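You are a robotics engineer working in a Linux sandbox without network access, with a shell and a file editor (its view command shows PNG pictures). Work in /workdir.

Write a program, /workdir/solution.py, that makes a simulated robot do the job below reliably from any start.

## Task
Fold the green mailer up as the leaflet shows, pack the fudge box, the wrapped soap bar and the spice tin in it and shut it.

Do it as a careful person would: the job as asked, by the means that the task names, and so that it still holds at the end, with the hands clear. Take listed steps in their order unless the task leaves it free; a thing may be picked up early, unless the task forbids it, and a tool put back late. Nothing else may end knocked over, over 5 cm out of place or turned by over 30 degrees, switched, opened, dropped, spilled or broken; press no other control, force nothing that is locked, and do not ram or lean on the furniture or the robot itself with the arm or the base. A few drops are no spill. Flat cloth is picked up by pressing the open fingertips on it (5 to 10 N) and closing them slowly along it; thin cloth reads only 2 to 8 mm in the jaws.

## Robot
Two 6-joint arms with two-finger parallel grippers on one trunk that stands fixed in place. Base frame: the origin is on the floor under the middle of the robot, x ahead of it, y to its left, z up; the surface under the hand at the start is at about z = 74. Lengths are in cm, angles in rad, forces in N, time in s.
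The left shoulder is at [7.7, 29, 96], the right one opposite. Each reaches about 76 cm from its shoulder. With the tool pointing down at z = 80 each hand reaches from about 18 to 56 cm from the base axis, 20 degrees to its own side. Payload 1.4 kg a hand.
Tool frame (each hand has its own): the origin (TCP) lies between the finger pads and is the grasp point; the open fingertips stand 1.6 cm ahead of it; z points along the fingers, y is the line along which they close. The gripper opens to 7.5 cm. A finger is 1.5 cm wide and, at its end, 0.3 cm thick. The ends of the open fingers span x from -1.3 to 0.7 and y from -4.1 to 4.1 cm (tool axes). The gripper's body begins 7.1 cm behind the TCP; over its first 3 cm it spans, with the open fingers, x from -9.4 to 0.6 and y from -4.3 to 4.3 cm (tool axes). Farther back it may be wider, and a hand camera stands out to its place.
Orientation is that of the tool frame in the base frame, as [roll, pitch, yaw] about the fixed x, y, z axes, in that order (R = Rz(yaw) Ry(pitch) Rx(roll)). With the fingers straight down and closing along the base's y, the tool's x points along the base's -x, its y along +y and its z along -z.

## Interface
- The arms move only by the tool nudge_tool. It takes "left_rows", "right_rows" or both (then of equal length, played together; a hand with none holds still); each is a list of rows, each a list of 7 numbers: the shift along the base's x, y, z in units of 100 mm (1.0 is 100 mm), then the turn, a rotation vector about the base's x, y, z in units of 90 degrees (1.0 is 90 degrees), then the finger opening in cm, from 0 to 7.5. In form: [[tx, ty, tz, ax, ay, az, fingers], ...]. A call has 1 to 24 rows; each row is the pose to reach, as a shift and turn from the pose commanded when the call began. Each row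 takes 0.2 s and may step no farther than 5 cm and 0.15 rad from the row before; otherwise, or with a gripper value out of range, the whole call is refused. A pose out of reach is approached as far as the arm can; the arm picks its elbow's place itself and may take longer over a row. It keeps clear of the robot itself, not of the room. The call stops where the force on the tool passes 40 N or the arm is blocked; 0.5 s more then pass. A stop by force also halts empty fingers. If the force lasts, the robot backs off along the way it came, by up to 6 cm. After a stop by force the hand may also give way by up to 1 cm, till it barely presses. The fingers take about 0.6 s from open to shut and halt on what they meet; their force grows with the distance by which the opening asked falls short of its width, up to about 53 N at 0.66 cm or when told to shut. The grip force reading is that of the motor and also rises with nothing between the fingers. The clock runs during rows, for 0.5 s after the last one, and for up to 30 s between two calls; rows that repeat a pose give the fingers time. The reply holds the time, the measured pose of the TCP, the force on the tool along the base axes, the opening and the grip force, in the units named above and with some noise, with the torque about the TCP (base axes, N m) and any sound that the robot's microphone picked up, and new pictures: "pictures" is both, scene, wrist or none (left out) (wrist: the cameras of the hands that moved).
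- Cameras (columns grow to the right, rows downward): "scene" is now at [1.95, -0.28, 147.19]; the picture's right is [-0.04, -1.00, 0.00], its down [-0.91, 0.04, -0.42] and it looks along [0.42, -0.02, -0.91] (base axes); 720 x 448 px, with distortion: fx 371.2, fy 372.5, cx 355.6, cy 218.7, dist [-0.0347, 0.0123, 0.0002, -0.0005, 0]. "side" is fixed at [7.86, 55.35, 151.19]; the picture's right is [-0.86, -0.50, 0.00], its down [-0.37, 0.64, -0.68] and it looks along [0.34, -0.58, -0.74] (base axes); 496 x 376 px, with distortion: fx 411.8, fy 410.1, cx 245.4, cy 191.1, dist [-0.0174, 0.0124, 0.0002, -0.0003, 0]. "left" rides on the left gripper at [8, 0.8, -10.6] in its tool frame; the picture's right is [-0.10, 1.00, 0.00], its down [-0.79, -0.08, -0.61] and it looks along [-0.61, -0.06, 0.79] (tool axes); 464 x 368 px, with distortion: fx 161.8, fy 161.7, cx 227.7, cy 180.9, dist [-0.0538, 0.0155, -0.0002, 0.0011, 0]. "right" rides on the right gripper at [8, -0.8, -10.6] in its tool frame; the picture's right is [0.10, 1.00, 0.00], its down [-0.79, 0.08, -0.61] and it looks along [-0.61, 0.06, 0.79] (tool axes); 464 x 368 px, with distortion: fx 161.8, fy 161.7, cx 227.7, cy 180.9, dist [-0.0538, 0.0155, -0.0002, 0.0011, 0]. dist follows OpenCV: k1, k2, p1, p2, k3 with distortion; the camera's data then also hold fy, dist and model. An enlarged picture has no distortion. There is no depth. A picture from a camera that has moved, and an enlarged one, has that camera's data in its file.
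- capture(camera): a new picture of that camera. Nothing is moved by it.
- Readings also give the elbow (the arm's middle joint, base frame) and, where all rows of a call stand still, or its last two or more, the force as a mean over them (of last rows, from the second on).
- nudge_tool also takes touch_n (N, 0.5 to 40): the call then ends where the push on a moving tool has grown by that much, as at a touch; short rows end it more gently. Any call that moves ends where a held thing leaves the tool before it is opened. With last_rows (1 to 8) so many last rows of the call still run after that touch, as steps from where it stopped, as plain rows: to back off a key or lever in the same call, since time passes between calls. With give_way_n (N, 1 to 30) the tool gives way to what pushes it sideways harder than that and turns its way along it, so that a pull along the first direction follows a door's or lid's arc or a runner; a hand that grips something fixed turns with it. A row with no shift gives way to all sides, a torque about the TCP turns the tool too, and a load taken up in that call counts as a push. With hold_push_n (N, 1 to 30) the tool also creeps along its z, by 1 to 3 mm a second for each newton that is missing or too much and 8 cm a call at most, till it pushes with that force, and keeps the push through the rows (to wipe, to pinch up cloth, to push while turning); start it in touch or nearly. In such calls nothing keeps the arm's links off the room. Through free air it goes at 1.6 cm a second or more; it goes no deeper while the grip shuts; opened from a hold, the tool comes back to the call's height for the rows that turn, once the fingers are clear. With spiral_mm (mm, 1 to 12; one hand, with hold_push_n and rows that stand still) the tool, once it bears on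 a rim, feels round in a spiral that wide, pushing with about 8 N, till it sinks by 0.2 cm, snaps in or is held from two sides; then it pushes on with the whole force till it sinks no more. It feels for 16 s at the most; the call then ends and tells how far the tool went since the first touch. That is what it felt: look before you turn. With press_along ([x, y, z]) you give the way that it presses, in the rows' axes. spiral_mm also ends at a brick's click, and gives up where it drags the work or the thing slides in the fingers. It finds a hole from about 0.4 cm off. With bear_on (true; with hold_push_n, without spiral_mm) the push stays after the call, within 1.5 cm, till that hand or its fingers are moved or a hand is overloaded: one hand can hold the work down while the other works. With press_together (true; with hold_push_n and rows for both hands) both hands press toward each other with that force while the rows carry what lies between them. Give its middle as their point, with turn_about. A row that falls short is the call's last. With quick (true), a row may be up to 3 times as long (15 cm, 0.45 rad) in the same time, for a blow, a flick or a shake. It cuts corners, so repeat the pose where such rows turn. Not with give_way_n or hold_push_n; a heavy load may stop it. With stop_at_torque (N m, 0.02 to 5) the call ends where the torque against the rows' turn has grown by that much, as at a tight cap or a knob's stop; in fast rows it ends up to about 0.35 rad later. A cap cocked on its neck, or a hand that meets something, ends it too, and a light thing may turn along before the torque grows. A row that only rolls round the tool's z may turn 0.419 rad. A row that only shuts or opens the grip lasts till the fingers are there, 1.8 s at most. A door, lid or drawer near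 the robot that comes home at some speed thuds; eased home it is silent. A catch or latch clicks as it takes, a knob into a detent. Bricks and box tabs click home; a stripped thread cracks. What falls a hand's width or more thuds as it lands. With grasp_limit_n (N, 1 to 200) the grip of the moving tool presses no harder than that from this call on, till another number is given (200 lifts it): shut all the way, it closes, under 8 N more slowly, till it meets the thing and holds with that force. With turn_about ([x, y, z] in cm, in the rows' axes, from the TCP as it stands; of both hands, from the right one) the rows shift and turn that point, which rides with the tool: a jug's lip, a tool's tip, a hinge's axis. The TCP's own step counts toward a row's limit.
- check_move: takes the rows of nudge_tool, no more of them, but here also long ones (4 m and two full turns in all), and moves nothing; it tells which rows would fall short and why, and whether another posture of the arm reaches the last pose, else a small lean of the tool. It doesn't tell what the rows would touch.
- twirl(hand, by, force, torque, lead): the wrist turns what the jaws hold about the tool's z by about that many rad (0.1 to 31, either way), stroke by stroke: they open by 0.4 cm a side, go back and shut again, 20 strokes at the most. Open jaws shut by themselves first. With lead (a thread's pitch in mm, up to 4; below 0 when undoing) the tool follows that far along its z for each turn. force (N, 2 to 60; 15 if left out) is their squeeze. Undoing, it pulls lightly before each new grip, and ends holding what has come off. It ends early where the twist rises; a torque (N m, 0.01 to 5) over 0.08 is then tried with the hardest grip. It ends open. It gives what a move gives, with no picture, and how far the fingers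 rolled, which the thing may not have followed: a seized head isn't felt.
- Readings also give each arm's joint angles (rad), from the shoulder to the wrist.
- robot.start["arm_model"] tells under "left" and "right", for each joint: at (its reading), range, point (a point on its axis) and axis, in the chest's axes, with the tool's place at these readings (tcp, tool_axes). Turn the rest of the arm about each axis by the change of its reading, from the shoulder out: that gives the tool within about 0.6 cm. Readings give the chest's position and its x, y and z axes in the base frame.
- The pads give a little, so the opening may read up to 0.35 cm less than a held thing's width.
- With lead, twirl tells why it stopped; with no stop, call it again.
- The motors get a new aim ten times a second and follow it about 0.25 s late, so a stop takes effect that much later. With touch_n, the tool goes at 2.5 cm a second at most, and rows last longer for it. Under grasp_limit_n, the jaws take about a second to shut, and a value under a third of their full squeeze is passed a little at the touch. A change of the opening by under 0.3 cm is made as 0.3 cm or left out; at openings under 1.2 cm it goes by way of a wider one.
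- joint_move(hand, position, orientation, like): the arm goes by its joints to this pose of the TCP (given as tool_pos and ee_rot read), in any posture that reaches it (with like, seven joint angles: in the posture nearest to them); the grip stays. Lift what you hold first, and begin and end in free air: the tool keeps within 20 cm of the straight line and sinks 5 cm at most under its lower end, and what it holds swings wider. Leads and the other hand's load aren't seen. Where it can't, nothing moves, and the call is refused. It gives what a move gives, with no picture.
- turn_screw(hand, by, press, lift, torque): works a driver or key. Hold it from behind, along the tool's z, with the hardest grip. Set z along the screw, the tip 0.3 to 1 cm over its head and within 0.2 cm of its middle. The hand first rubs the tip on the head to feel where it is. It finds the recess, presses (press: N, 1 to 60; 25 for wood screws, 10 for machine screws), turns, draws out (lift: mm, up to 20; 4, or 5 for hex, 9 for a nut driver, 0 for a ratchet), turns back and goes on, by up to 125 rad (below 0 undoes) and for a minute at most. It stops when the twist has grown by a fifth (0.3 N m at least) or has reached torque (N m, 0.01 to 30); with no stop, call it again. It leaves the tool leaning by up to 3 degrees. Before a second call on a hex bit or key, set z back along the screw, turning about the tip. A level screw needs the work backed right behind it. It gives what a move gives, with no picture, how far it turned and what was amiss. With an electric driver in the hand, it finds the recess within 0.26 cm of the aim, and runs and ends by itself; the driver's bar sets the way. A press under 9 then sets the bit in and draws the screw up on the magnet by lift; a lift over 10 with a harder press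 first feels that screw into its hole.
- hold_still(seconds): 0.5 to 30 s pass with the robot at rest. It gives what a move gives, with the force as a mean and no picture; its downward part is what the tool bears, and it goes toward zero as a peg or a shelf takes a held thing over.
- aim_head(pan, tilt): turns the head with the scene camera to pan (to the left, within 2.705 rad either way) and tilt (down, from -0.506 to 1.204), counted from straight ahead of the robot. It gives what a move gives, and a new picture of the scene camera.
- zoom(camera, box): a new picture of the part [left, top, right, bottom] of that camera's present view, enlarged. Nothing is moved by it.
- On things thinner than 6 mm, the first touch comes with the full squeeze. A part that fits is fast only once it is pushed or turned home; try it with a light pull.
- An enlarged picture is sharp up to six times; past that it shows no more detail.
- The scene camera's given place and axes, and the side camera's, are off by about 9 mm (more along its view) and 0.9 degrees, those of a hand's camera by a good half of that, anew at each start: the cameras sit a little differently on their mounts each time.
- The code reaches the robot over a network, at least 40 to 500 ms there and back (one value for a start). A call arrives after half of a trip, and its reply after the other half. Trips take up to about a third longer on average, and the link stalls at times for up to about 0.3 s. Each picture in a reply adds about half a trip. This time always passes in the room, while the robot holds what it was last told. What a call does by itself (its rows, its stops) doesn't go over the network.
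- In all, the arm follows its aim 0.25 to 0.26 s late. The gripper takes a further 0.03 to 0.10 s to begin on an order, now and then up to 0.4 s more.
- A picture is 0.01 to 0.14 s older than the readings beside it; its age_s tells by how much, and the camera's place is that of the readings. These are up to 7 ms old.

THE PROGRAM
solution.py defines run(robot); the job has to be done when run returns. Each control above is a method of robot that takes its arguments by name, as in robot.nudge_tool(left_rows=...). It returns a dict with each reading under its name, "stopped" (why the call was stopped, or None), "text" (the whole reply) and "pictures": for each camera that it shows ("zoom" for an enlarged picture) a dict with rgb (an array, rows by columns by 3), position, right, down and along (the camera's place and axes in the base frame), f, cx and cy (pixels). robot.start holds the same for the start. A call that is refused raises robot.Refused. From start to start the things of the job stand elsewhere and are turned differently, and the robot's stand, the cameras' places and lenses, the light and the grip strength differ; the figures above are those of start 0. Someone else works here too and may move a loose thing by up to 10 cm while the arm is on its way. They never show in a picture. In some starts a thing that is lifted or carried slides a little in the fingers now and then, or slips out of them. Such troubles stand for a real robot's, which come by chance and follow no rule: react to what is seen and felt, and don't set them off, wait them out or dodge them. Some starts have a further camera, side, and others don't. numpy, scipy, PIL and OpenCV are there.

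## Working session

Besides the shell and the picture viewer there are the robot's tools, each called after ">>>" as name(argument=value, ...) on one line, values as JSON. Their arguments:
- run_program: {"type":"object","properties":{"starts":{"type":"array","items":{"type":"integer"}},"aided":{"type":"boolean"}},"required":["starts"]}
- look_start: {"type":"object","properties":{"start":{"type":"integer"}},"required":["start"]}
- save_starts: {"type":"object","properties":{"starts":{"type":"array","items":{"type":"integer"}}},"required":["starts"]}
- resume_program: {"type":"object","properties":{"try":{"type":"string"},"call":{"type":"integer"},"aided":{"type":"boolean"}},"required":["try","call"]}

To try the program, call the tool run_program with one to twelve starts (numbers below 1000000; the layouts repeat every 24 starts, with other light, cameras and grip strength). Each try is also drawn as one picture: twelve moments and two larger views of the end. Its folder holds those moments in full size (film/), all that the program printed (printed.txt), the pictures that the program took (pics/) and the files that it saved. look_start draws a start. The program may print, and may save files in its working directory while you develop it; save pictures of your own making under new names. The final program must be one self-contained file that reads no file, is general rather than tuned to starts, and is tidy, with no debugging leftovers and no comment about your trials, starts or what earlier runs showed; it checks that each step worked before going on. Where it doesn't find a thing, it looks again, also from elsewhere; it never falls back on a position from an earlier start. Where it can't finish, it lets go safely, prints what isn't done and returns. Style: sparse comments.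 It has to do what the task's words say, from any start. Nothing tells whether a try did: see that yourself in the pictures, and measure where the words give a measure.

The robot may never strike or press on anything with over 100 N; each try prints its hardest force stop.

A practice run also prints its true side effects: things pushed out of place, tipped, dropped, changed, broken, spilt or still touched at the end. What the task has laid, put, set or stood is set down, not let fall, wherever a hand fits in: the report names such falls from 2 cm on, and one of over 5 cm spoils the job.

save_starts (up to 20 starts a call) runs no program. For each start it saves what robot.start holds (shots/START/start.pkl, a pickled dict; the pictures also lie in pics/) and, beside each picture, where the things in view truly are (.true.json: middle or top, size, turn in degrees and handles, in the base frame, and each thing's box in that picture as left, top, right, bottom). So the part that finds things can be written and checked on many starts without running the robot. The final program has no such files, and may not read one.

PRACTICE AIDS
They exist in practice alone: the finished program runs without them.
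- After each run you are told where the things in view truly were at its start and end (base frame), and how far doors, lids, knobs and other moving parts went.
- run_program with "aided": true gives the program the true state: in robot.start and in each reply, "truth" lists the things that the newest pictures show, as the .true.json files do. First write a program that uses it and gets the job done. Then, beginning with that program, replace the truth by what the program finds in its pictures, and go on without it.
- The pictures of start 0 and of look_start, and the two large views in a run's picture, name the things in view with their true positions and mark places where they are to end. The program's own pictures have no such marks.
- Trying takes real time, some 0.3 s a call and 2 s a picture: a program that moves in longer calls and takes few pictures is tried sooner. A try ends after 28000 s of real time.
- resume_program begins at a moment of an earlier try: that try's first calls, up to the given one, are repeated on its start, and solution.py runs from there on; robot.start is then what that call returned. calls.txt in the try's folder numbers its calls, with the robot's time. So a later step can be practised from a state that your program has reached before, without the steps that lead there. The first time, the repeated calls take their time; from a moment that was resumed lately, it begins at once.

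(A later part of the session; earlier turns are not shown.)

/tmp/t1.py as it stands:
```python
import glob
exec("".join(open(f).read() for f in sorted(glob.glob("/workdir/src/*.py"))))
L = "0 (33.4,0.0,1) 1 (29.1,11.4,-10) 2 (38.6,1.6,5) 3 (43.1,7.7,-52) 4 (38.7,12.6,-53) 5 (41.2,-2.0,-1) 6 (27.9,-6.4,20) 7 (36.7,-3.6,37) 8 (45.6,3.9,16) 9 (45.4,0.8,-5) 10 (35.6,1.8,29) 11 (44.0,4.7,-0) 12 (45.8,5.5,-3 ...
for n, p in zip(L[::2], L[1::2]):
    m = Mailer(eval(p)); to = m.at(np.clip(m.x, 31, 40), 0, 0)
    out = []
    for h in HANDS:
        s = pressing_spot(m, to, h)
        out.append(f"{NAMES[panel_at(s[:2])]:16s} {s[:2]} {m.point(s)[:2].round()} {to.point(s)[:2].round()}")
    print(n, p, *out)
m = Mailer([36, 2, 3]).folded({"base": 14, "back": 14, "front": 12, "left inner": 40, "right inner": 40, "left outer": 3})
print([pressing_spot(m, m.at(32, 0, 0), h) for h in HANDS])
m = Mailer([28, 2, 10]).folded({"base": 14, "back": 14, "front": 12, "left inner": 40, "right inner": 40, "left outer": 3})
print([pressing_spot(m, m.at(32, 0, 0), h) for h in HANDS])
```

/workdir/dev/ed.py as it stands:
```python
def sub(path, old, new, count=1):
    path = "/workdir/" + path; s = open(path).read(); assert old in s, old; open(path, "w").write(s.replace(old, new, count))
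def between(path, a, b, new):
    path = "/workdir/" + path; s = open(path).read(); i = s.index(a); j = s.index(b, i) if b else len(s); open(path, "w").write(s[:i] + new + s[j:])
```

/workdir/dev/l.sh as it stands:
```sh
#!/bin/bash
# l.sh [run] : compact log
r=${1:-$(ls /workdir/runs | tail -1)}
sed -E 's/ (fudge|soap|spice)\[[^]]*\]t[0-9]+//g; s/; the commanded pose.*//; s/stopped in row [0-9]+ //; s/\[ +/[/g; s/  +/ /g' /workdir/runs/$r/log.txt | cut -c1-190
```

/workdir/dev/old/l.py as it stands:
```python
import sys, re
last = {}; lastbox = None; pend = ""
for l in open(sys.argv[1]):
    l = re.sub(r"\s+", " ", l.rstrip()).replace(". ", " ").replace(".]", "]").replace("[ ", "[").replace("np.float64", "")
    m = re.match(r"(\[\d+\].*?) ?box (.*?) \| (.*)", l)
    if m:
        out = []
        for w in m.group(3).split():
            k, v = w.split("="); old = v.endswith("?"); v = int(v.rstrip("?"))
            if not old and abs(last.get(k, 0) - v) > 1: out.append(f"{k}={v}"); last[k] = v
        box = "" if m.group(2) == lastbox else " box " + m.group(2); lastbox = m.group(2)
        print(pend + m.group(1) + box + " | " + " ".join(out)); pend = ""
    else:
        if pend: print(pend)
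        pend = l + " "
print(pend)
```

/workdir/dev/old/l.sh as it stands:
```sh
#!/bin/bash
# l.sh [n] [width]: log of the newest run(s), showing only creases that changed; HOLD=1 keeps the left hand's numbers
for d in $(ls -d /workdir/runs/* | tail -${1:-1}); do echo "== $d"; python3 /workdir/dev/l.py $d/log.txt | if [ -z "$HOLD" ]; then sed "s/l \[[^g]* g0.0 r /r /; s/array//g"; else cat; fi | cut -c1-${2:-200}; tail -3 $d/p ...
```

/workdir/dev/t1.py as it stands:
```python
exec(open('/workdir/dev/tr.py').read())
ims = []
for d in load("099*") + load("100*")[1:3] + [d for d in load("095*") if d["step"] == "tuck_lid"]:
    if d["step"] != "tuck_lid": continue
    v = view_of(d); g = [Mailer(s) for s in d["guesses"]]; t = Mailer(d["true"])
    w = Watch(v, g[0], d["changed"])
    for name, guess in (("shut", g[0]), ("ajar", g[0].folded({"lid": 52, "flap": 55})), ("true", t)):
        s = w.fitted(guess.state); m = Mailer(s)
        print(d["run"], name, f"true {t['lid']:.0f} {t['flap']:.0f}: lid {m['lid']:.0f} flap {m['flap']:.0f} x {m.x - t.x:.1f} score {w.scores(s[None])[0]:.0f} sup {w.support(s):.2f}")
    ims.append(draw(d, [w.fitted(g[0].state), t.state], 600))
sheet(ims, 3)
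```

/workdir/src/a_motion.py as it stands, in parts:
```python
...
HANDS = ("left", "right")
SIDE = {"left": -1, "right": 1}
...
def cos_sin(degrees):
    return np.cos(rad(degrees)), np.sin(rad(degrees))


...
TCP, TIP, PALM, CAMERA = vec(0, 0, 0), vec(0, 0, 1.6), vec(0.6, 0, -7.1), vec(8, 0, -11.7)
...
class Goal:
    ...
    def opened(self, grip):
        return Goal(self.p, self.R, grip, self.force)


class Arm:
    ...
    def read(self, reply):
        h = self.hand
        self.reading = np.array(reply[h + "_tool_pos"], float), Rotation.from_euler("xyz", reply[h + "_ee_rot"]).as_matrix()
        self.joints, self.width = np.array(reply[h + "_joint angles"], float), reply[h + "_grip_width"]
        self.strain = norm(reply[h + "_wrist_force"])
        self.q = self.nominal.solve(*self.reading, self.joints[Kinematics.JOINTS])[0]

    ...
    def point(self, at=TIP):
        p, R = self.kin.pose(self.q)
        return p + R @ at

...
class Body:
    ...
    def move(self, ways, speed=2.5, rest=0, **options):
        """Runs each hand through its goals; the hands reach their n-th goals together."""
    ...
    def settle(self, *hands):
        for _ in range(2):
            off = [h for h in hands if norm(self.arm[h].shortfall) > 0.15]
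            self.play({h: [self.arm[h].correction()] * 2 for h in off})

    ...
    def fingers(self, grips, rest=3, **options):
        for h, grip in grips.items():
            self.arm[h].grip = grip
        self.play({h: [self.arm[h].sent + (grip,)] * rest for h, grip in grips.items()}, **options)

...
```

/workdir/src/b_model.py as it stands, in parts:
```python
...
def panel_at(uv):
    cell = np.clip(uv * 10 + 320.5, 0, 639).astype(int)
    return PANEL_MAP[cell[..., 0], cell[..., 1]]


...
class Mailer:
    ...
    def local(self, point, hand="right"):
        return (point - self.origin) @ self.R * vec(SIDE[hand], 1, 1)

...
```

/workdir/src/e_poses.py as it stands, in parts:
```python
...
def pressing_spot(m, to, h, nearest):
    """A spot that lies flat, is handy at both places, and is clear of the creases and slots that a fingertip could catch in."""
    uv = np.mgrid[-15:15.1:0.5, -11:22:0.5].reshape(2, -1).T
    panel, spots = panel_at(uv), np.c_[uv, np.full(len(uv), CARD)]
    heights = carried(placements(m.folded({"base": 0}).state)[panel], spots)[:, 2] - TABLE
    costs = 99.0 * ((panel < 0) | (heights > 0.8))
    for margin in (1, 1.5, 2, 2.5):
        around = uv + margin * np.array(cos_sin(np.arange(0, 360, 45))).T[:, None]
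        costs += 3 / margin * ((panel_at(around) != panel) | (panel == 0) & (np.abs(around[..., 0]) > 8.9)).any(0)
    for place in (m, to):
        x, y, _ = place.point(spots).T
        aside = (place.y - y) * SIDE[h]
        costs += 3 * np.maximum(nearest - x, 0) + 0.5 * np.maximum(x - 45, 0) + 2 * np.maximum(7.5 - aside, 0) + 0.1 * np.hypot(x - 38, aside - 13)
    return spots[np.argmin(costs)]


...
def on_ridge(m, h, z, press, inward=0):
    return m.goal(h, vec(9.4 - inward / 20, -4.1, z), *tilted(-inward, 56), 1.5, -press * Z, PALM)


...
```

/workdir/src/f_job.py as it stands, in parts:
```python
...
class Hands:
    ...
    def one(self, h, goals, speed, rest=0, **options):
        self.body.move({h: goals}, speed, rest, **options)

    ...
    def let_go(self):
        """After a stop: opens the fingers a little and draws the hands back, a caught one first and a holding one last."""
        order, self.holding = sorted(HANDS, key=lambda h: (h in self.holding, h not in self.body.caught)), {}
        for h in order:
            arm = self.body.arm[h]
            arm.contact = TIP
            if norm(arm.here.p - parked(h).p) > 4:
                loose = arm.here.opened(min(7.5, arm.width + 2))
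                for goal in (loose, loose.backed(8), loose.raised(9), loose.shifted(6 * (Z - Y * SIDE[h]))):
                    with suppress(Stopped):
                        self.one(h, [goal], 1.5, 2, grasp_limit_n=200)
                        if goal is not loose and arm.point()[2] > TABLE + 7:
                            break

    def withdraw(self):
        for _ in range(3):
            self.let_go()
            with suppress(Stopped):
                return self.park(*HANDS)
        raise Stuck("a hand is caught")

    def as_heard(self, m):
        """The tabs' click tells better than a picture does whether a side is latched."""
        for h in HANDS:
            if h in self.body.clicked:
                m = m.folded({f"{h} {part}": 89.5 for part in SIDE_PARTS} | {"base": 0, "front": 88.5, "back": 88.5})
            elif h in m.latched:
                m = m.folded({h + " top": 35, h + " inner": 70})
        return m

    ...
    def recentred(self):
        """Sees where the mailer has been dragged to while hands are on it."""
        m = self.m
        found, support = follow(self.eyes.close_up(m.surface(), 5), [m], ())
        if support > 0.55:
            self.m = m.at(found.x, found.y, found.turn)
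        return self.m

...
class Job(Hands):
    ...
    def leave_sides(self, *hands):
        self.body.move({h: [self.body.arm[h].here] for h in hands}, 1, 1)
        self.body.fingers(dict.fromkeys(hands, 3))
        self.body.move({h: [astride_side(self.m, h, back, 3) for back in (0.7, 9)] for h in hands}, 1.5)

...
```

```bash
cd /workdir; grep -n '" F\|F{' dev/harness.py | cut -c1-260; for d in runs/125_start* runs/124_start4[012]*; do dev/l.sh ${d#runs/} | awk -v n=${d##*start} '/^== /{st=$2" "$4} /heard: click/{c=5; printf "\n%s %s: ", n, st} c>0 && /^ \[/{ s=$0; gsub(/[lr]\[[^]]*\] /,"",s); gsub(/box\([^)]*\)/,"",s); gsub(/[LR]I=[0-9]+/,"",s); gsub(/^ \[[0-9]+\] /,"",s); gsub(/d\[[^ ]+ [^ ]+ /,"dz",s); gsub(/\]/,"",s); gsub(/ +/," ",s); printf "%s; ", s; c--}'; done | cut -c1-230
```

```text
86:                if norm(a.here.p - parked(h).p) > 4: out.append(f"{h[0]}{m.local(a.point(), h)} d{(m.local(m.origin + a.shortfall, h))} g{a.width:.1f}" + (f" F{a.strain:.0f}" if a.strain > 24 else ""))

433 11 ('right',): dz-0.3 g1.6 | RT=81 ; dz0.1 g1.5 | RT=94 ; dz0.1 g2.2 | ; dz0.3 g2.2 F25 | ; dz0.2 g2.2 | base=-4; 
433 13 ('left',): dz0. g1.4 | LT=80 ; dz0. g2.2 | ; dz0.2 g2.2 F25 | ; dz0.1 g2.2 | ; dz0. g2.2 dz-0.2 g0.9 | ; 
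435 11 ('right',): dz0.2 g1.5 | base=0 RT=94 ; dz0.2 g1.5 | ; dz0.2 g2.2 | ; dz0.3 g2.2 | ; dz0.3 g2.2 | ; 
435 13 ('left',): dz-0. g1.4 | LT=81 ; dz0. g2.2 | ; dz0.2 g2.2 | ; dz0.1 g2.2 | ; dz0. g2.2 dz-0.1 g0.9 | ; 
436 11 ('right',): dz0. g1.6 | ; dz0.3 g1.5 | RT=86 ; dz0.4 g2.2 | ; dz0.7 g2.2 F26 | RT=91 ; dz0.2 g2.2 | ; 
436 13 ('left',): dz-0. g1.4 | LT=81 ; dz-0. g2.2 | ; dz0.2 g2.2 F25 | ; dz0.1 g2.2 | ; dz0.1 g2.2 dz-0.1 g0.9 | ; 
438 11 ('right',): dz-0.2 g1.5 | RT=80 ; dz-0.1 g1.5 | RT=82 ; dz-0. g2.2 | RT=86 ; dz0.2 g2.2 F25 | RT=95 ; dz0.3 g2.2 | ; 
438 13 ('left',): dz-0.2 g1.7 F25 | LT=80 ; dz-0.1 g1.6 F28 | ; dz-0. g1.4 F26 | LT=86 ; dz0. g2.2 | ; dz0.3 g2.2 F25 | LT=90 ; 
441 11 ('right',): dz0.1 g1.4 | RT=81 ; dz0.1 g2.2 | ; dz0.3 g2.2 | RT=84 ; dz0.2 g2.2 | ; dz0. g2.2 | ; 
441 13 ('left',): dz-0.1 g1.6 F24 | LT=80 ; dz0. g1.4 | ; dz0.1 g2.2 | LT=83 ; dz0.3 g2.2 F24 | ; dz0.2 g2.2 | LT=86 ; 
444 11 ('right',): dz0.4 g1.5 | RT=83 ; dz0.4 g2.2 | ; dz0.7 g2.3 F24 | RT=95 ; dz0.3 g2.2 | ; dz0.1 g2.2 | ; 
444 13 ('left',): dz-0.3 g1.6 F26 | LT=80 ; dz-0.1 g1.5 F27 | ; dz-0.2 g2.2 | ; dz0.1 g2.2 F27 | LT=84 ; dz0.1 g2.2 | ; 
446 11 ('right',): dz-0.2 g1.6 | RT=80 ; dz-0.1 g1.5 | RT=84 ; dz-0. g2.2 | ; dz0.2 g2.2 | RT=94 ; dz0.3 g2.2 | ; 
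446 13 ('left',): dz-0.3 g1.6 F26 | LT=80 ; dz-0.2 g1.4 F26 | ; dz-0.2 g2.2 | LT=84 ; dz0.1 g2.2 F25 | ; dz0.2 g2.2 | ; 
447 11 ('left',): dz0.1 g1.5 | base=0 LT=86 ; dz0.2 g1.4 | ; dz0.2 g2.2 | ; dz0.3 g2.2 | ; dz0.3 g2.2 | ; 
447 13 ('right',): dz-0.2 g1.6 | RT=80 ; dz-0.1 g1.7 F24 | ; dz0.1 g1.5 F24 | RT=94 ; dz0.3 g1.5 F24 | ; dz0.3 g2.2 | ; 
449 11 ('right',): dz0.1 g1.4 F28 | back=86 RT=84 ; dz0.2 g1.4 F26 | RT=88 ; dz0.1 g2.2 F25 | RT=95 ; dz0.5 g2.2 F28 | ; dz0.3 g2.2 | ; 
449 13 ('left',): dz0. g1.4 | ; dz0. g2.2 | ; dz0.2 g2.2 F25 | back=89 LT=82 ; dz0.1 g2.2 | ; dz0.1 g2.2 dz-0.1 g0.8 | ; 
451 11 ('right',): dz0.3 g1.5 | RT=81 ; dz0.3 g2.2 | ; dz0.5 g2.2 | RT=87 ; dz0.2 g2.2 | RT=92 ; dz0.1 g2.2 | ; 
451 13 ('left',): dz0.2 g1.4 F25 | LT=82 ; dz0.2 g2.2 | ; dz0.3 g2.2 F27 | LT=84 ; dz0.2 g2.2 | ; dz0.1 g2.2 dz-0.2 g0.9 | ; 
452 11 ('right',): dz-0.1 g2.3 | RT=82 ; dz-0. g2.2 | RT=87 ; dz-0. g2.2 | ; dz0.1 g2.2 | ; dz0.1 g3.0 | ; 
452 13 ('left',): dz0.2 g1.6 F27 | LT=80 ; dz-0.1 g1.5 F24 | ; dz-0.1 g2.2 | ; dz-0. g2.2 F26 | ; dz0. g2.2 | ; 
453 11 ('right',): dz-0.2 g1.4 | RT=80 ; dz-0.1 g2.2 | RT=83 ; dz0.2 g2.2 | ; dz0.1 g2.2 | base=-5; dz0.1 g2.2 | base=0; 
453 13 ('left',): dz-0.1 g1.5 | LT=82 ; dz-0. g2.2 | ; dz0. g2.2 F24 | LT=84; dz0.1 g2.2 | ; dz0.2 g2.2 dz-0.2 g0.9 | ; 
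402 11 ('right',): dz-0.3 g1.6 F24 | RT=80 ; dz-0.2 g1.5 F25 | RFE=90; dz-0.2 g2.2 | RT=82; dz0.1 g2.2 F25 | ; dz0.2 g2.2 | ; 
402 13 ('left',): dz-0.1 g1.5 | LT=81 ; dz-0. g1.5 | LT=86 ; dz-0. g2.2 | LT=88 ; dz0.1 g2.2 | ; dz0.3 g2.2 | ; 
405 11 ('right',): dz-0. g1.6 | RT=80 ; dz-0. g1.5 F26 | ; dz0. g2.2 | ; dz0.3 g2.2 F27 | RT=83 ; dz0.2 g2.2 | ; 
405 13 ('left',): dz-0.2 g1.5 | LT=80 ; dz-0.2 g2.2 | ; dz-0.2 g2.2 | ; dz0.1 g2.2 | ; dz-0.1 g2.2 dz-0.1 g0.9 | ; 
408 11 ('right',): dz0.4 g2.3 | RT=80 ; dz0.5 g2.3 | ; dz0.1 g2.2 | ; dz0.1 g2.3 | ; dz0.1 g3.0 | ; 
408 13 ('left',): dz-0. g1.6 | LT=80 ; dz0.2 g1.5 | ; dz0.3 g2.2 | ; dz0.5 g2.2 F25 | ; dz-0. g2.2 | ; 
410 11 ('right',): dz0.1 g1.4 | base=0; dz0.2 g2.2 | RT=82 ; dz0.2 g2.2 F24 | ; dz0.3 g2.2 | ; dz0. g2.2 | ; 
410 13 ('left',): dz0. g1.5 | LT=81 ; dz0. g2.2 | ; dz0.3 g2.2 | ; dz0.2 g2.2 | ; dz0. g2.2 dz-0.2 g0.9 | ; 
411 11 ('right',): dz-0.1 g1.6 | RT=80 ; dz0.1 g1.5 | ; dz0.2 g2.2 | RT=84 ; dz0.5 g2.2 F24 | RT=91 ; dz0.3 g2.2 | ; 
411 13 ('left',): dz0.1 g2.1 | LT=80 ; dz0. g2.1 dz-0.1 g0.9 | ; dz0. g3.0 dz0.1 g3.0 | ; dz0.6 g3.0 dz-0.1 g3.0 | ; dz0.2 g7.5 | ; 
413 11 ('left',): dz0.2 g2.3 | LT=84 ; dz0.3 g2.2 | LT=92 ; dz0.3 g2.2 | ; dz0.1 g2.2 | ; dz0.1 g3.0 | ; 
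413 13 ('right',): dz-0.2 g1.6 F26 | RT=81 ; dz-0.1 g1.5 F25 | ; dz-0. g2.2 | RT=86 ; dz0.2 g2.2 F25 | ; dz0.3 g2.2 | ; 
415 11 ('right',): dz-0.1 g1.5 F25 | back=88 RT=81 ; dz-0.1 g2.2 | ; dz0.2 g2.2 F25 | RT=85 ; dz0.1 g2.2 | base=0; dz-0. g2.2 | ; 
415 13 ('left',): dz-0.1 g1.6 F25 | LT=85 ; dz0.1 g1.5 | LT=88 ; dz0.1 g2.2 | ; dz0.2 g2.2 F24 | LT=92 ; dz0.2 g2.2 | ; 
421 11 ('right',): dz-0.1 g1.5 | base=-2 RT=85 ; dz-0. g2.2 | RT=88 ; dz0.2 g2.2 | ; dz0.3 g2.2 | ; dz-0. g2.2 | ; 
421 13 ('left',): dz0.1 g1.6 | LT=80 ; dz0.2 g1.5 | ; dz0.2 g2.2 | ; dz0.4 g2.2 F25 | ; dz0.2 g2.2 | ; 
423 11 ('left',): dz0.2 g1.5 | ; dz0.2 g2.2 | LT=82 ; dz0.3 g2.2 F25 | ; dz0.2 g2.2 | ; dz0. g2.2 | ; 
423 13 ('right',): dz0.2 g1.5 F27 | RT=84 ; dz0.2 g2.2 | ; dz0.3 g2.2 F25 | RT=87 ; dz0.2 g2.2 | ; dz-0.2 g0.9 dz0.1 g2.2 | ; 
```

```bash
cd /workdir; dev/l.sh 125_start447 | sed -n '1,/== 2 /p' | sed -n '6,50p' | cut -c1-170; echo; dev/l.sh 125_start449 | sed -n '1,/== 2 /p' | sed -n '6,50p' | cut -c1-170
```

```text
GOODS 3 tin[50. 26.1] s0.82 e0.2,0 block[39. -37.1] s0.78 e0.0,-1 block[54.9 -34.7] s0.66 e0.2,1
edge 27.75 clutter 15359
== 1 raise_inner_walls () call 49 t 61
 [50] l[11.7 -11.2 9.1] d[0.3 0.1 -0.1] g0.0 r[15. -2. 8.9] d[0.1 -0. 0.1] g0.0 | 
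 [51] l[11.4 -9.9 2.1] d[0.2 0.4 0.1] g0.0 r[13.6 -1.9 2.1] d[-0.2 0.2 0.1] g0.0 | 
 [52] l[11.5 -9.1 0.3] d[-0. 0.1 0. ] g0.0 r[13.4 -1.8 0.2] d[-0.4 0.3 0.1] g0.0 | 
 [53] l[11.1 -11.5 0.4] d[-0.4 -1.6 -0.1] g0.0 r[13.1 -2.1 0.3] d[-0.3 -1. -0. ] g0.0 | box(47.0,-5.3,-28)
 [54] l[10.4 -16.7 0. ] d[-0.5 -0.4 0.3] g0.0 r[12.2 -3.5 0.4] d[0.2 -1.1 -0.1] g0.0 | box(46.3,-3.9,-28)
 [55] l[9.5 -20.7 0. ] d[-0.5 -0.3 0.3] g0.0 r[11.4 -5.7 0.4] d[0.4 -0.4 -0.1] g0.0 | box(45.6,-2.8,-31)
 [56] l[8.6 -22.9 -0. ] d[-0.9 0.2 0.3] g0.0 r[11.5 -6.1 0.3] d[-0.1 0.4 0. ] g0.0 | 
 [57] l[7.2 -24.5 -0. ] d[-0.9 1.1 0.3] g0.0 r[11.5 -5.8 0.2] d[-0.7 1.5 0.1] g0.0 | 
 [58] l[6.1 -25.6 -0. ] d[0.2 2.2 0.3] g0.0 r[11.6 -5.7 0.2] d[-0.7 1.3 0.1] g0.0 | 
 [59] l[5.4 -26.2 -0.1] d[0.9 2.8 0.4] g0.0 r[11.2 -5.2 0.2] d[-0.4 0.9 0.1] g0.0 | box(45.9,-2.6,-31)
 [60] l[6.6 -27. 9.1] d[-0.6 -1.3 -0.5] g0.0 r[13.1 -5.7 9.1] d[0.2 -0.1 -0.2] g0.0 | 
LOOK[62] (44.9,-5.3,-8) s0.09 LO=35 LFE=63 LW=108 RO=80 ERR pose[-1.3 -2.9 23.4] LFE:63/0 RO:80/-0
LOOK[64] (46.1,-2.5,-31) s0.98
GOODS 3 tin[50. 26.1] s0.83 e0.2,0 block[39. -37.1] s0.78 e0.0,-1 block[55.1 -34.8] s0.67 e0.1,-3
 [68] l[11.8 -10.8 8.7] d[0.3 0.2 0.3] g0.0 r[15.2 -2.3 9. ] d[-0.1 0.3 -0. ] g0.0 | 
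 [69] l[11.6 -9.3 2.1] d[0.1 0.3 0.1] g0.0 r[13.8 -2. 2.2] d[-0.3 0.4 0. ] g0.0 | 
 [70] l[11.6 -8.5 0.3] d[-0.1 0. 0. ] g0.0 r[13.5 -1.9 0.2] d[-0.5 0.4 0.1] g0.0 | 
 [71] l[10.9 -10.7 0.4] d[-1.1 -1.8 -0.1] g0.0 r[13.4 -1.9 0.3] d[0.1 -0.3 -0. ] g0.0 | box(45.7,-2.0,-29)
 [72] l[8.4 -16.3 0. ] d[-0.5 -0. 0.3] g0.0 r[13.5 -2.2 0.3] d[0.3 -0.8 -0. ] g0.0 | box(44.6,-1.3,-24)
 [73] l[6.6 -19.2 0. ] d[-0.7 0.1 0.3] g0.0 r[13.6 -2.5 0.4] d[0.2 -0.4 -0.1] g0.0 | 
 [74] l[5.1 -20.3 0. ] d[-0.9 0.3 0.3] g0.0 r[13.7 -2.4 0.2] d[-0.6 1.1 0.1] g0.0 | box(44.3,-1.3,-25)
 [75] l[3.2 -22.7 -0. ] d[1. 2.7 0.3] g0.0 r[13.7 -2.3 0.2] d[-0.6 1. 0.1] g0.0 | 
 [76] l[3.1 -23.1 -0.1] d[1.1 3.1 0.4] g0.0 r[13.8 -2.2 0.2] d[-0.7 0.9 0.1] g0.0 | 
 [77] l[3.9 -23.9 9. ] d[-0.4 -1.4 -0.3] g0.0 r[15.6 -2.7 9.2] d[0.3 -0. -0.2] g0.0 | 
LOOK[79] (44.3,-1.3,-25) s0.98
GOODS 3 tin[50. 26.1] s0.82 e0.2,0 block[39. -37.1] s0.78 e0.0,-1 block[54.9 -34.7] s0.66 e0.2,1
 [83] l[12.8 -4.9 9. ] d[0.4 -0.1 -0. ] g0.0 r[15. -2.7 9. ] d[0.1 0.4 0.1] g0.0 | 
 [84] l[12.5 -3.8 2. ] d[0.2 0.4 0.2] g0.0 r[13.8 -2.3 2.1] d[-0.3 0.6 0.2] g0.0 | 
 [85] l[12.4 -2.8 0.3] d[0.1 -0.2 0. ] g0.0 r[13.4 -1.8 0.2] d[-0.4 0.3 0.1] g0.0 | 
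 [86] l[12.2 -5.4 0.4] d[-0.6 -1.7 -0.1] g0.0 r[13.3 -1.9 0.3] d[0.1 -0.1 0. ] g0.0 | box(43.8,-0.9,-22)
 [87] l[10.9 -11. 0.2] d[-0.4 -0.1 0.1] g0.0 r[13.2 -2.1 0.3] d[0.4 -0.3 -0. ] g0.0 | box(41.8,0.3,-13)
 [88] l[9.7 -12.6 0.2] d[-0.3 0. 0.1] g0.0 r[13.3 -1.8 0.2] d[-0.2 1.2 0.1] g0.0 | box(40.7,0.7,-9)
 [89] l[9.6 -12.7 0.2] d[-0.2 0.1 0.1] g0.0 r[13.4 -1.8 0.2] d[-0.2 1.1 0.1] g0.0 | 
 [90] l[9.3 -12.7 0.2] d[0.1 0.1 0.1] g0.0 r[13.4 -1.6 0.2] d[-0.2 1. 0.1] g0.0 | 
 [91] l[10.2 -14.6 9. ] d[-0.1 -0.2 -0. ] g0.0 r[15.2 -2.5 9.1] d[0.3 0.1 -0.1] g0.0 | 
LOOK[93] (40.7,0.7,-8) s0.98
GOODS 3 tin[50. 26.1] s0.83 e0.2,0 block[39. -37.1] s0.79 e0.0,-1 block[54.9 -34.7] s0.66 e0.2,0
 [97] l[20.1 -0.2 4.9] d[0.4 -0.4 0.1] g7.5 r[20.2 -0.6 4.8] d[0.3 0.1 0.2] g7.5 | 
 [98] l[20.2 -0.3 1. ] d[0.3 -0.3 0. ] g7.5 r[20.3 -0.7 1. ] d[0.3 0.1 0. ] g7.5 | 
 [99] l[19.4 -0.2 1. ] d[-0.4 -0.4 -0.1] g7.5 r[17.7 -0.2 1.2] d[1.2 -0.4 -0.2] g7.5 | box(41.0,1.6,-8)
 [100] l[13.6 -0.6 6.3] d[-0.2 0. 0.1] g7.5 r[11.9 -0.9 6.3] d[-0.2 0.3 0.1] g7.5 | box(40.6,1.7,-8) LI=40 RI=38
 [101] l[19.8 -0.4 9.1] d[-0.3 0.4 0.2] g7.5 r[19.7 -0. 9. ] d[-0.2 0. 0.3] g7.5 | 

GOODS 3 block[27.8 -41.3] s0.73 e0.0,-0 tin[32.6 22.1] s0.72 e0.2,0 block[37.1 -44.5] s0.70 e0.2,0
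edge 15.883297989818441 clutter 29860
== 1 raise_inner_walls () call 49 t 68
 [50] l[8.2 7.4 8.6] d[-0.2 -0.1 0.4] g0.0 r[14.5 1.3 8.8] d[0.1 0.2 0.3] g0.0 | 
 [51] l[7.4 8.3 1.6] d[-0.5 0.4 0.7] g0.0 r[13.3 2.2 1.9] d[0.1 0.5 0.3] g0.0 | 
 [52] l[6.7 9.1 0.3] d[-0.2 -0.1 -0. ] g0.0 r[13.2 2.7 0.3] d[-0.2 0.3 0. ] g0.0 | 
 [53] l[6.7 9.1 0.3] d[-0.2 0.9 0. ] g0.0 r[13.3 2.9 0.3] d[-0.2 1.6 0. ] g0.0 | 
 [54] l[6.7 9.4 0.3] d[-0.1 0.9 0. ] g0.0 r[13.3 3.5 0.3] d[-0.2 1.7 -0. ] g0.0 | box(29.2,-5.0,9)
 [55] l[6.8 10. 0.3] d[-0.2 0.4 -0. ] g0.0 r[13.2 5.2 0.4] d[-0.1 -0.1 -0.1] g0.0 | box(29.9,-5.0,10)
 [56] l[8.1 8.4 9. ] d[0.2 -0. 0.1] g0.0 r[14.7 4.1 9.2] d[0.1 -0.3 -0.1] g0.0 | 
LOOK[58] (30.0,-5.0,10) s0.97
GOODS 3 block[27.8 -41.3] s0.73 e0.0,-0 block[37.1 -44.5] s0.70 e0.2,0 tin[32.5 22.1] s0.69 e0.2,0
 [62] l[20.9 -1.1 5. ] d[-0.4 0.5 0. ] g7.5 r[20.4 -0.7 4.8] d[0.2 0.2 0.1] g7.5 | 
 [63] l[20.7 -0.9 1. ] d[-0.2 0.3 -0.1] g7.5 r[20.4 -0.6 1.1] d[0.1 -0. -0.2] g7.5 | 
 [64] l[17.9 -0. 1.3] d[1. -0.5 -0.2] g7.5 r[19.4 -0.6 1.1] d[-0.5 -0. 0. ] g7.5 | box(30.3,-5.8,10)
 [65] l[12.1 -0.7 6.2] d[-0.1 0.1 0.3] g7.5 r[13.3 -0.3 5.7] d[0.2 -0.3 0.8] g7.5 | box(29.8,-4.6,11)
 [66] l[19.6 0.1 9.1] d[-0.1 -0.1 0.2] g7.5 r[19.6 -0.2 9.2] d[-0.1 0.2 0.1] g7.5 | 
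LOOK[68] (29.9,-4.6,11) s0.98
== 1 raise_inner_walls () call 68 t 108
 [69] l[20.7 -1.1 4.9] d[-0.2 0.6 0.1] g7.5 r[20.3 -0.4 4.5] d[0.2 -0.1 0.5] g7.5 | 
 [70] l[20.5 -0.8 1. ] d[-0. 0.2 -0. ] g7.4 r[20.3 -0.3 1.1] d[0.2 -0.3 -0.2] g7.4 | 
 [71] l[18.2 -0.3 1.2] d[0.7 -0.3 -0.1] g7.5 r[19.1 -0.3 1.1] d[-0.2 -0.3 -0. ] g7.5 | box(30.1,-5.1,11)
 [72] l[12.6 -0.8 6.2] d[-0.4 0.2 0.2] g7.5 r[13.2 -0.2 6.1] d[-0. -0.4 0.4] g7.5 | box(29.3,-1.0,11) LI=32 RT=4 RI=37
 [73] l[19.6 -0.1 9.2] d[-0.2 0.1 0.1] g7.5 r[19.5 -0.2 9.4] d[-0. 0.2 -0.1] g7.5 | 
LOOK[75] (29.4,-1.0,10) s0.98 LT=20 LI=14 RT=20 RI=22
== 2 start_creases () call 75 t 129
```

```bash
cd /workdir; dev/l.sh 125_start438 | sed -n '/== 4 /,/== 5 /p' | cut -c1-170 | head -40; echo; dev/l.sh 125_start451 | sed -n '/== 14 /,/== 18 /p' | cut -c1-170 | head -90
```

```text
== 4 fold_front () call 102 t 185
 [103] l[9.2 -2.8 8.8] d[-0.2 0.5 0.3] g0.0 r[9.2 -2.9 8.9] d[-0.2 0.6 0.2] g0.0 | 
 [104] l[8. -1.5 2.3] d[-0.2 0.4 -0. ] g0.0 r[8.1 -1.8 2.1] d[-0.2 0.7 0.2] g0.0 | 
 [105] l[7.8 -1.2 0.4] d[-0.3 0.4 -0.1] g0.0 r[7.9 -1.5 0.4] d[-0.4 0.7 -0.1] g0.0 | RO=-0
 [106] l[8. -1. 0.3] d[0. 2.2 0. ] g0.0 r[8. -1.2 0.3] d[-1. 2.7 0. ] g0.0 | 
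 [107] l[8.7 3.7 0.4] d[-0.3 -0.6 -0.1] g0.0 r[5.8 5.4 0.5] d[0.8 -1.6 -0.2] g0.0 | box(38.1,0.1,-1) back=40
 [108] l[8.6 3.7 0.4] d[-0.1 -0.7 -0.1] g0.0 r[5.8 5.4 0.4] d[0.8 -1.5 -0.1] g0.0 | 
 [109] l[8.5 3.6 0.4] d[-0.1 -0.7 -0.1] g0.0 r[5.9 5.3 0.4] d[0.7 -1.3 -0.1] g0.0 | 
 [110] l[8.5 3.5 0.4] d[-0. -0.6 -0.1] g0.0 r[6. 5.1 0.4] d[0.6 -1.1 -0.1] g0.0 | 
 [111] l[9.6 2.1 9.3] d[0.2 -0.2 -0.2] g0.0 r[7.5 3.7 9. ] d[0.2 -0. 0.1] g0.0 | RO=-3
LOOK[113] (38.0,-0.1,-1) s0.90 front=8 back=42 LT=19 LI=14 RO=-5 RT=19 RI=21
 [114] l[7. 1.3 9.8] d[0.1 0.1 0.1] g0.0 | flap=-1
 [115] l[4.9 1.3 2.2] d[-0.3 0.1 0. ] g0.0 | 
 [116] l[4.5 1.5 0.2] d[-0.5 -0.1 0.1] g0.0 | RO=-0
 [117] l[4.6 1.4 0. ] d[-0.6 -0. 0.3] g0.0 F26 | 
LOOK[118] (37.8,-0.1,-1) s0.85 front=8 back=41 LT=20 LI=16 RT=20 RI=22 ERR LW:1/18
 [119] r[5.2 -10. 8.2] d[-0.2 0.1 0.3] g7.5 | 
 [120] r[5.2 -10. 2.6] d[-0.2 0.1 0.3] g7.5 | 
 [121] r[5.3 -9.7 1.1] d[-0.3 2.2 0.4] g7.5 | 
 >>[122] (left hand): the force on the tool passed its limit at 40 N (the readings are from after the stop)
 [122] r[5. -7.7 1.7] d[0. 0. 0.] g7.5 l[4.2 1.7 0.5] d[-0. 0. 0.] g0.0 | box(37.9,-0.2,-1)
PRINT fold_front was stopped: (left hand): the force on the tool passed its limit at 40 N (the readings are from after the stop)
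 [123] r[5. -7.7 1.7] d[-0. 0. 0.] g7.5 | 
 [124] r[7.2 -10.3 9. ] d[-0.4 0. 0. ] g7.5 | 
 [125] l[3.8 1.8 0.7] d[0.4 -0.1 -0.3] g2.0 | 
 [126] l[7.3 0.7 7.5] d[-0.6 1. 0.6] g2.0 | box(37.3,0.9,-1)
LOOK[130] (37.4,1.0,-1) s0.89 front=8 back=42 LT=19 LI=14 RO=-4 RT=19 RI=21 ERR LW:0/18
== 4 fold_front () call 130 t 239
 [131] l[7.2 1.3 9.7] d[-0.1 0.1 0.2] g0.0 | 
 [132] l[4.8 1.3 2. ] d[-0.2 0.1 0.2] g0.0 | 
 [133] l[4.5 1.3 0.2] d[-0.5 0.1 0.1] g0.0 | 
 [134] l[4.6 1.3 0. ] d[-0.6 0.1 0.3] g0.0 F25 | 
LOOK[135] (37.2,0.9,-1) s0.85 front=8 back=41 LT=20 LI=16 RT=20 RI=22 ERR LW:0/18
 [136] r[5.4 -10. 8.4] d[-0.4 0.1 0.1] g7.5 | 
 [137] r[5.4 -9.9 2.9] d[-0.4 -0. 0.1] g7.5 | 
 [138] r[5.4 -9.5 1.1] d[-0.4 2. 0.3] g7.5 | 
 [139] r[5.1 -7.7 1.7] d[-0.1 -0.4 -0.3] g7.5 l[4.8 1. -0.1] d[-0.8 0.5 0.4] g0.0 F26 | 
 [140] r[5.1 -6.5 4.3] d[-0.1 -0.3 0.2] g7.5 l[4.8 1. -0.1] d[-0.8 0.5 0.4] g0.0 F27 | front=34
 [141] r[5.1 -4.2 6.4] d[-0.1 -1. -0.4] g6.7 l[4.7 1.2 -0.1] d[-0.7 0.4 0.4] g0.0 F26 | front=68
 [142] r[5.1 -3. 6. ] d[-0.1 -0.8 -0.6] g5.1 l[4.7 1.2 -0.1] d[-0.7 0.4 0.4] g0.0 F26 | front=88

== 14 pack ('block', 5.4) call 380 t 738
GOODS 3 block[23.5 -40.3] s0.77 e0.1,-0 tin[31.6 24.9] s0.75 e0.1,0 block[40.5 -39. ] s0.68 e0.3,-2
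 [384] r[37.6 -20.7 7.5] d[-0. -0.1 0.1] g7.5 | 
 >>[385] right hand out of reach, approached as far as the arm can: row 1 (row 1: the arm would meet the robot's body; short by 0.6 cm and 0.0 rad)
 >>[386] right hand out of reach, approached as far as the arm can: row 1 (row 1: the arm would meet the robot's body; short by 1.6 cm and 0.0 rad)
 [386] r[37.6 -20.7 6. ] d[0. 0. 0.] g7.5 | 
PRINT pack was stopped: out of reach
 [387] r[37.6 -20.7 6. ] d[-0. -0. 0.] g7.5 | 
 [388] r[34.2 -21.6 13.2] d[0.1 0.6 0.1] g7.5 | 
LOOK[391] (41.6,-0.8,4) s0.78 left right front=89 back=89
 filling 0
== 14 pack ('block', 5.4) call 391 t 756
GOODS 3 tin[31.6 24.8] s0.77 e0.1,0 block[23.5 -40.3] s0.76 e0.1,-0 block[40.5 -39. ] s0.68 e0.3,-2
 [395] r[37.4 -21.1 8.1] d[0.1 0.2 0. ] g7.5 | 
 [396] r[37.2 -21.9 2.8] d[0.3 0.9 0.2] g7.5 | 
 [397] r[37.5 -20.7 2.8] d[0. -0.2 0.2] g7.5 | 
 [398] r[37.4 -21. 3. ] d[0.1 0.1 -0.1] g7.5 | 
 [399] r[37.3 -21.2 1.1] d[0.2 0.3 0.1] g7.5 | 
 [400] r[37.2 -21.2 1. ] d[0.2 0.3 0.2] g4.6 | 
 [401] r[37.2 -21.2 3.3] d[0. 0.1 -0.1] g4.6 |
 [402] r[39.4 -14.5 4.1] d[0.3 0.1 0.1] g4.6 |
 [403] r[39.4 -14.5 1. ] d[0.3 0.1 0.1] g4.6 |
 [404] r[39.5 -14.4 0.9] d[0.2 -0. 0.2] g6.5 | 
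 [405] r[39.5 -14.3 8. ] d[0.1 -0.1 0.2] g6.5 | 
LOOK[407] (41.6,-0.8,4) s0.79 left right front=89 back=89
 filling 0
== 14 pack ('block', 5.4) call 407 t 784
GOODS 3 block[30.1 -41.9] s0.80 e0.2,-1 tin[31.6 24.8] s0.76 e0.2,0 block[40.5 -39. ] s0.68 e0.3,-2
 [411] r[39.4 -14.5 7.4] d[0.1 0.3 0.2] g7.5 | 
 [412] r[39.3 -14.9 2.1] d[0.2 0.7 0.3] g7.5 | 
 [413] r[39.6 -13.8 2.3] d[-0. -0.4 0.2] g7.5 | 
 [414] r[39.6 -14. 2.5] d[-0. -0.2 -0.1] g7.5 | 
 [415] r[39.5 -14.5 0.5] d[0.1 0.3 0.2] g7.5 | 
 [416] r[39.4 -14.5 0.5] d[0.1 0.3 0.2] g4.5 | 
 [417] r[39.6 -14.2 3.6] d[-0.2 -0.4 -0.3] g4.5 |
 [418] r[18.6 -3.2 3.1] d[-0.1 0.5 0.2] g4.5 |
 [419] r[3.7 -1.3 9.5] d[-0.2 0.2 0.3] g4.5 |
 [420] r[3.1 -1.1 10. ] d[0.4 -0. -0.2] g4.5 |
 [421] r[3.4 -1.3 9.6] d[0.1 0.2 0.2] g4.5 | 
 slide -0.1
 [423] r[5.3 -0.7 1.3] d[-0. 0.3 0.2] g4.5 |
 [424] r[5.3 -0.3 1.3] d[0. -0.1 0.1] g4.5 | 
 [425] r[5.3 -0.4 1.5] d[0. 0.1 -0.1] g4.5 | 
 [426] r[5.3 -0.3 1.6] d[-0.1 -0.1 -0.1] g5.2 |
 [427] r[3.6 -1. 9.8] d[-0.1 -0.2 -0. ] g5.2 | 
LOOK[429] (41.6,-0.8,4) s0.81 left right front=89 back=89
 filling 38
 filling 38
 filling 38
== 15 pack ('block', -5.4) call 429 t 824
GOODS 2 tin[31.6 24.8] s0.79 e0.1,0 block[40.5 -39. ] s0.69 e0.3,-2
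 [433] r[37.3 -4.2 7.5] d[0.1 0.4 0.2] g7.5 | 
 [434] r[37.3 -4.4 2.1] d[0.1 0.5 0.4] g7.5 | 
 [435] r[37.4 -3.9 2.2] d[0. 0. 0.2] g7.5 | 
 [436] r[37.3 -4. 2.3] d[0.1 0.2 0.1] g7.5 | 
 [437] r[37.4 -3.9 0.7] d[0.1 0. 0.1] g7.5 | 
 [438] r[37.4 -4. 0.5] d[0. 0.1 0.2] g4.5 | 
 [439] r[37.4 -3.8 3.3] d[0. -0.2 -0. ] g4.5 |
 [440] r[18.3 -3.1 2.8] d[0.2 0.5 0.4] g4.5 |
 [441] r[-3.1 -1.3 9.7] d[-0.4 0.2 0.1] g4.5 |
 [442] r[-3.8 -1.2 9.7] d[0.3 0.1 0.1] g4.5 | 
 [443] r[-3.4 -1. 9.6] d[-0.1 -0.1 0.2] g4.5 | 
 slide -0.2
 [445] r[-5.1 -0.4 1.4] d[-0.1 -0. 0. ] g4.5 |
 [446] r[-5.4 -0.2 1.6] d[0.2 -0.3 -0.1] g5.1 | 
 [447] r[-3.6 -1.3 9.7] d[0.1 0. 0. ] g5.1 | 
LOOK[449] (41.6,-0.8,4) s0.84 left right front=89 back=89
 filling 70
 filling 70
 filling 70
== 16 pack ('tin', 0) call 449 t 861
GOODS 1 tin[31.6 24.8] s0.77 e0.1,0
 [453] l[26.2 -8.9 7.5] d[-0.1 0.8 0.1] g7.5 | 
 [454] l[26.1 -8.7 2.3] d[-0. 0.6 0.2] g7.5 | 
 [455] l[26.1 -7.9 2.4] d[0. -0.2 0. ] g7.5 | 
 [456] l[26.2 -8.3 2.3] d[-0.1 0.2 0.1] g7.5 | 
 [457] l[26.2 -8.3 0.7] d[-0.1 0.2 -0. ] g7.5 | 
 [458] l[26.2 -8.4 0.6] d[-0.1 0.3 0.1] g4.9 | 
 [459] l[26.2 -7.8 3.4] d[0.1 -0.5 -0.2] g4.6 |
 >>[460] (left hand): the held thing left the tool
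 [460] l[26.2 -8.4 3.3] d[-0. 0. 0.] g3.4 | 
PRINT pack was stopped: (left hand): the held thing left the tool
 [461] l[26.3 -8.4 3.3] d[-0. 0. 0.] g5.4 | 
 [462] l[28.2 -10.7 10.7] d[0.2 0. -0.1] g5.4 | 
LOOK[466] (41.6,-0.8,4) s0.83 left right front=89 back=89
 filling 70
== 16 pack ('tin', 0) call 466 t 886
 filling 70
GOODS 1 tin[32.4 24.8] s0.70 e0.2,0
 [470] l[26.1 -7.6 7.6] d[-0.1 0.3 0. ] g7.5 | 
```

```bash
cd /workdir; cat > /tmp/e1.py <<'EOF'
exec(open('/workdir/dev/ed.py').read())
sub('src/f_job.py', '''        if h in self.body.clicked:
            return self.leave_sides(*([h] if first else HANDS))
''', '''        if h in self.body.clicked:
            return self.press_home(*([h] if first else HANDS))
''')
sub('src/f_job.py', '''            if h in self.body.clicked:
                self.one(h, [on_ridge(m, h, 6.5, 23 + np.clip(30 - arm.strain, 0, 5), 7).opened(2.2)], 1, 3)
''', '')
sub('src/f_job.py', '''                break
        arm.contact = TIP
''', '''                break
        arm.contact = TIP

    def press_home(self, *hands):
        """Presses latched ridges on with open jaws, rocking the palms, till the tabs are all the way in."""
        arms, press = {h: self.body.arm[h] for h in hands}, dict.fromkeys(hands, 22)
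        self.body.move({h: [arm.here] for h, arm in arms.items()}, 1, 1)
        self.body.fingers(dict.fromkeys(hands, 3))
        m = self.recentred()
        for arm in arms.values():
            arm.contact = PALM
        self.body.move({h: [on_ridge(m, h, 7.2, 0, 7).opened(3)] for h in hands}, 1, 1)
        self.body.settle(*hands)
        for inward in (7, 7, 7, 7, 2, 11):
            self.body.move({h: [on_ridge(m, h, 6.5, press[h], inward).opened(3)] for h in hands}, 1, 3)
            press = {h: min(35, press[h] + np.clip(32 - arm.strain, -2, 4.5)) for h, arm in arms.items()}
        self.body.move({h: [on_ridge(m, h, *args).opened(3) for args in ((6.6, 8, 3), (7.2, 0))] for h in hands}, 1)
        for arm in arms.values():
            arm.contact = TIP
        self.leave_sides(*hands)
''')
between('src/e_poses.py', '''    for margin in (1, 1.5, 2, 2.5):''', '''    return spots[np.argmin(costs)]''', '''    slip = np.clip(0.3 * (m.local(to.point(spots)) - spots)[:, :2], -3, 3)
    for margin in (1, 1.5, 2, 2.5):
        for centre in (uv, uv + slip):
            around = centre + margin * np.array(cos_sin(np.arange(0, 360, 45))).T[:, None]
            costs += 2.5 / margin * ((panel_at(around) != panel) | (panel == 0) & (np.abs(around[..., 0]) > 8.9)).any(0)
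    for place in (m, to):
        x, y, _ = place.point(spots).T
        aside = (place.y - y) * SIDE[h]
        costs += 3 * np.maximum(np.maximum(nearest - x, x - 53), 0) + 2 * np.maximum(7.5 - aside, 0) + 0.12 * np.hypot(x - 38, aside - 13)
''')
EOF
python3 /tmp/e1.py; sed -n '/^def pressing_spot/,/^def at_side_edge/p' src/e_poses.py; sed -i 's/pressing_spot(m, to, h)/pressing_spot(m, to, h, 30.5)/; s/m.at(32, 0, 0), h)/m.at(32, 0, 0), h, 30.5)/' /tmp/t1.py; python3 /tmp/t1.py
```

```text
def pressing_spot(m, to, h, nearest):
    """A spot that lies flat, is handy at both places, and is clear of the creases and slots that a fingertip could catch in."""
    uv = np.mgrid[-15:15.1:0.5, -11:22:0.5].reshape(2, -1).T
    panel, spots = panel_at(uv), np.c_[uv, np.full(len(uv), CARD)]
    heights = carried(placements(m.folded({"base": 0}).state)[panel], spots)[:, 2] - TABLE
    costs = 99.0 * ((panel < 0) | (heights > 0.8))
    slip = np.clip(0.3 * (m.local(to.point(spots)) - spots)[:, :2], -3, 3)
    for margin in (1, 1.5, 2, 2.5):
        for centre in (uv, uv + slip):
            around = centre + margin * np.array(cos_sin(np.arange(0, 360, 45))).T[:, None]
            costs += 2.5 / margin * ((panel_at(around) != panel) | (panel == 0) & (np.abs(around[..., 0]) > 8.9)).any(0)
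    for place in (m, to):
        x, y, _ = place.point(spots).T
        aside = (place.y - y) * SIDE[h]
        costs += 3 * np.maximum(np.maximum(nearest - x, x - 53), 0) + 2 * np.maximum(7.5 - aside, 0) + 0.12 * np.hypot(x - 38, aside - 13)
    return spots[np.argmin(costs)]


def at_side_edge(m, h, fold, u, z, push, lift):
0 (33.4,0.0,1) left outer       [-13.   3.] [36. 13.] [36. 13.] right outer      [13.  3.] [ 37. -13.] [ 36. -13.]
1 (29.1,11.4,-10) base             [-7.5  0.5] [31. 19.] [32.  8.] right back ear   [10.5  7.5] [35. -0.] [ 38. -10.]
2 (38.6,1.6,5) left outer       [-13.   -0.5] [37. 15.] [38. 13.] right outer      [12.5 -1. ] [ 39. -11.] [ 38. -12.]
3 (43.1,7.7,-52) front            [-7.  -9.5] [43. 19.] [30.  7.] right outer      [12.5  0. ] [33.  0.] [ 40. -12.]
4 (38.7,12.6,-53) base             [-7. -4.] [42. 20.] [35.  7.] lid              [ 6.5 14. ] [42. -2.] [53. -6.]
5 (41.2,-2.0,-1) left outer       [-12.5  -2.5] [39. 11.] [38. 12.] right outer      [13. -2.] [ 39. -15.] [ 38. -13.]
6 (27.9,-6.4,20) left wing        [-11.5  17. ] [40. 10.] [48. 12.] right outer      [13.5  3.5] [ 36. -18.] [ 34. -14.]
7 (36.7,-3.6,37) back             [-7.5  7.5] [38.  7.] [44.  8.] right outer      [13.   2.5] [ 47. -12.] [ 39. -13.]
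8 (45.6,3.9,16) left outer       [-13.  -2.] [40. 16.] [38. 13.] right outer      [12.5  0. ] [49. -8.] [ 40. -12.]
9 (45.4,0.8,-5) left outer       [-13.  -1.] [46. 14.] [39. 13.] right outer      [12.5 -2. ] [ 42. -11.] [ 38. -12.]
10 (35.6,1.8,29) left outer       [-13.    1.5] [31. 14.] [37. 13.] right outer      [13.  2.] [44. -9.] [ 38. -13.]
11 (44.0,4.7,-0) left outer       [-13.5  -2.5] [42. 18.] [38. 14.] right outer      [12.  -2.5] [42. -7.] [ 38. -12.]
12 (45.8,5.5,-30) front            [-7.5 -7.5] [43. 16.] [32.  7.] right outer      [12.  0.] [40. -5.] [ 40. -12.]
13 (32.8,-8.3,-33) left outer       [-12.   2.] [41.  1.] [35. 12.] back             [7.  9.5] [ 37. -19.] [42. -7.]
14 (30.3,-6.5,-31) left outer       [-12.5   0.5] [37.  4.] [32. 12.] back             [7. 9.] [ 34. -17.] [40. -7.]
15 (47.5,-6.0,-32) left outer       [-12.5  -1. ] [53.  5.] [39. 12.] right outer      [13. -2.] [ 39. -16.] [ 38. -13.]
16 (45.8,3.7,-16) left outer       [-13.5  -0.5] [49. 17.] [40. 14.] right outer      [12.5  1. ] [43. -9.] [ 41. -12.]
17 (28.8,-5.1,8) left wing        [-11.  16.] [43.  8.] [47. 11.] right outer      [13.5  3.5] [ 34. -18.] [ 34. -14.]
18 (40.0,-7.0,24) left outer       [-12.   1.] [36.  4.] [41. 12.] front            [ 7.  -8.5] [ 35. -17.] [32. -7.]
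19 (32.7,-4.0,-49) left outer       [-13.   1.] [43.  4.] [34. 13.] back             [7.  9.5] [ 34. -16.] [42. -7.]
20 (41.6,-8.1,34) left outer       [-12.    0.5] [35.  2.] [40. 12.] front            [ 7.  -8.5] [ 38. -19.] [32. -7.]
21 (41.5,-2,32) left outer       [-13.  -1.] [34.  8.] [39. 13.] right outer      [13.  1.] [ 49. -12.] [ 41. -13.]
22 (45.5,-0.6,-4) left outer       [-13.  -1.] [45. 12.] [39. 13.] right outer      [13.  -1.5] [ 43. -13.] [ 38. -13.]
23 (34.2,-9.8,-17) left outer       [-11.5   2. ] [39.  1.] [36. 12.] back             [7. 9.] [ 41. -19.] [43. -7.]
[array([-13. ,   3. ,   0.3]), array([12.5,  3. ,  0.3])]
[array([-8. ,  7. ,  0.3]), array([12.5,  2. ,  0.3])]
```

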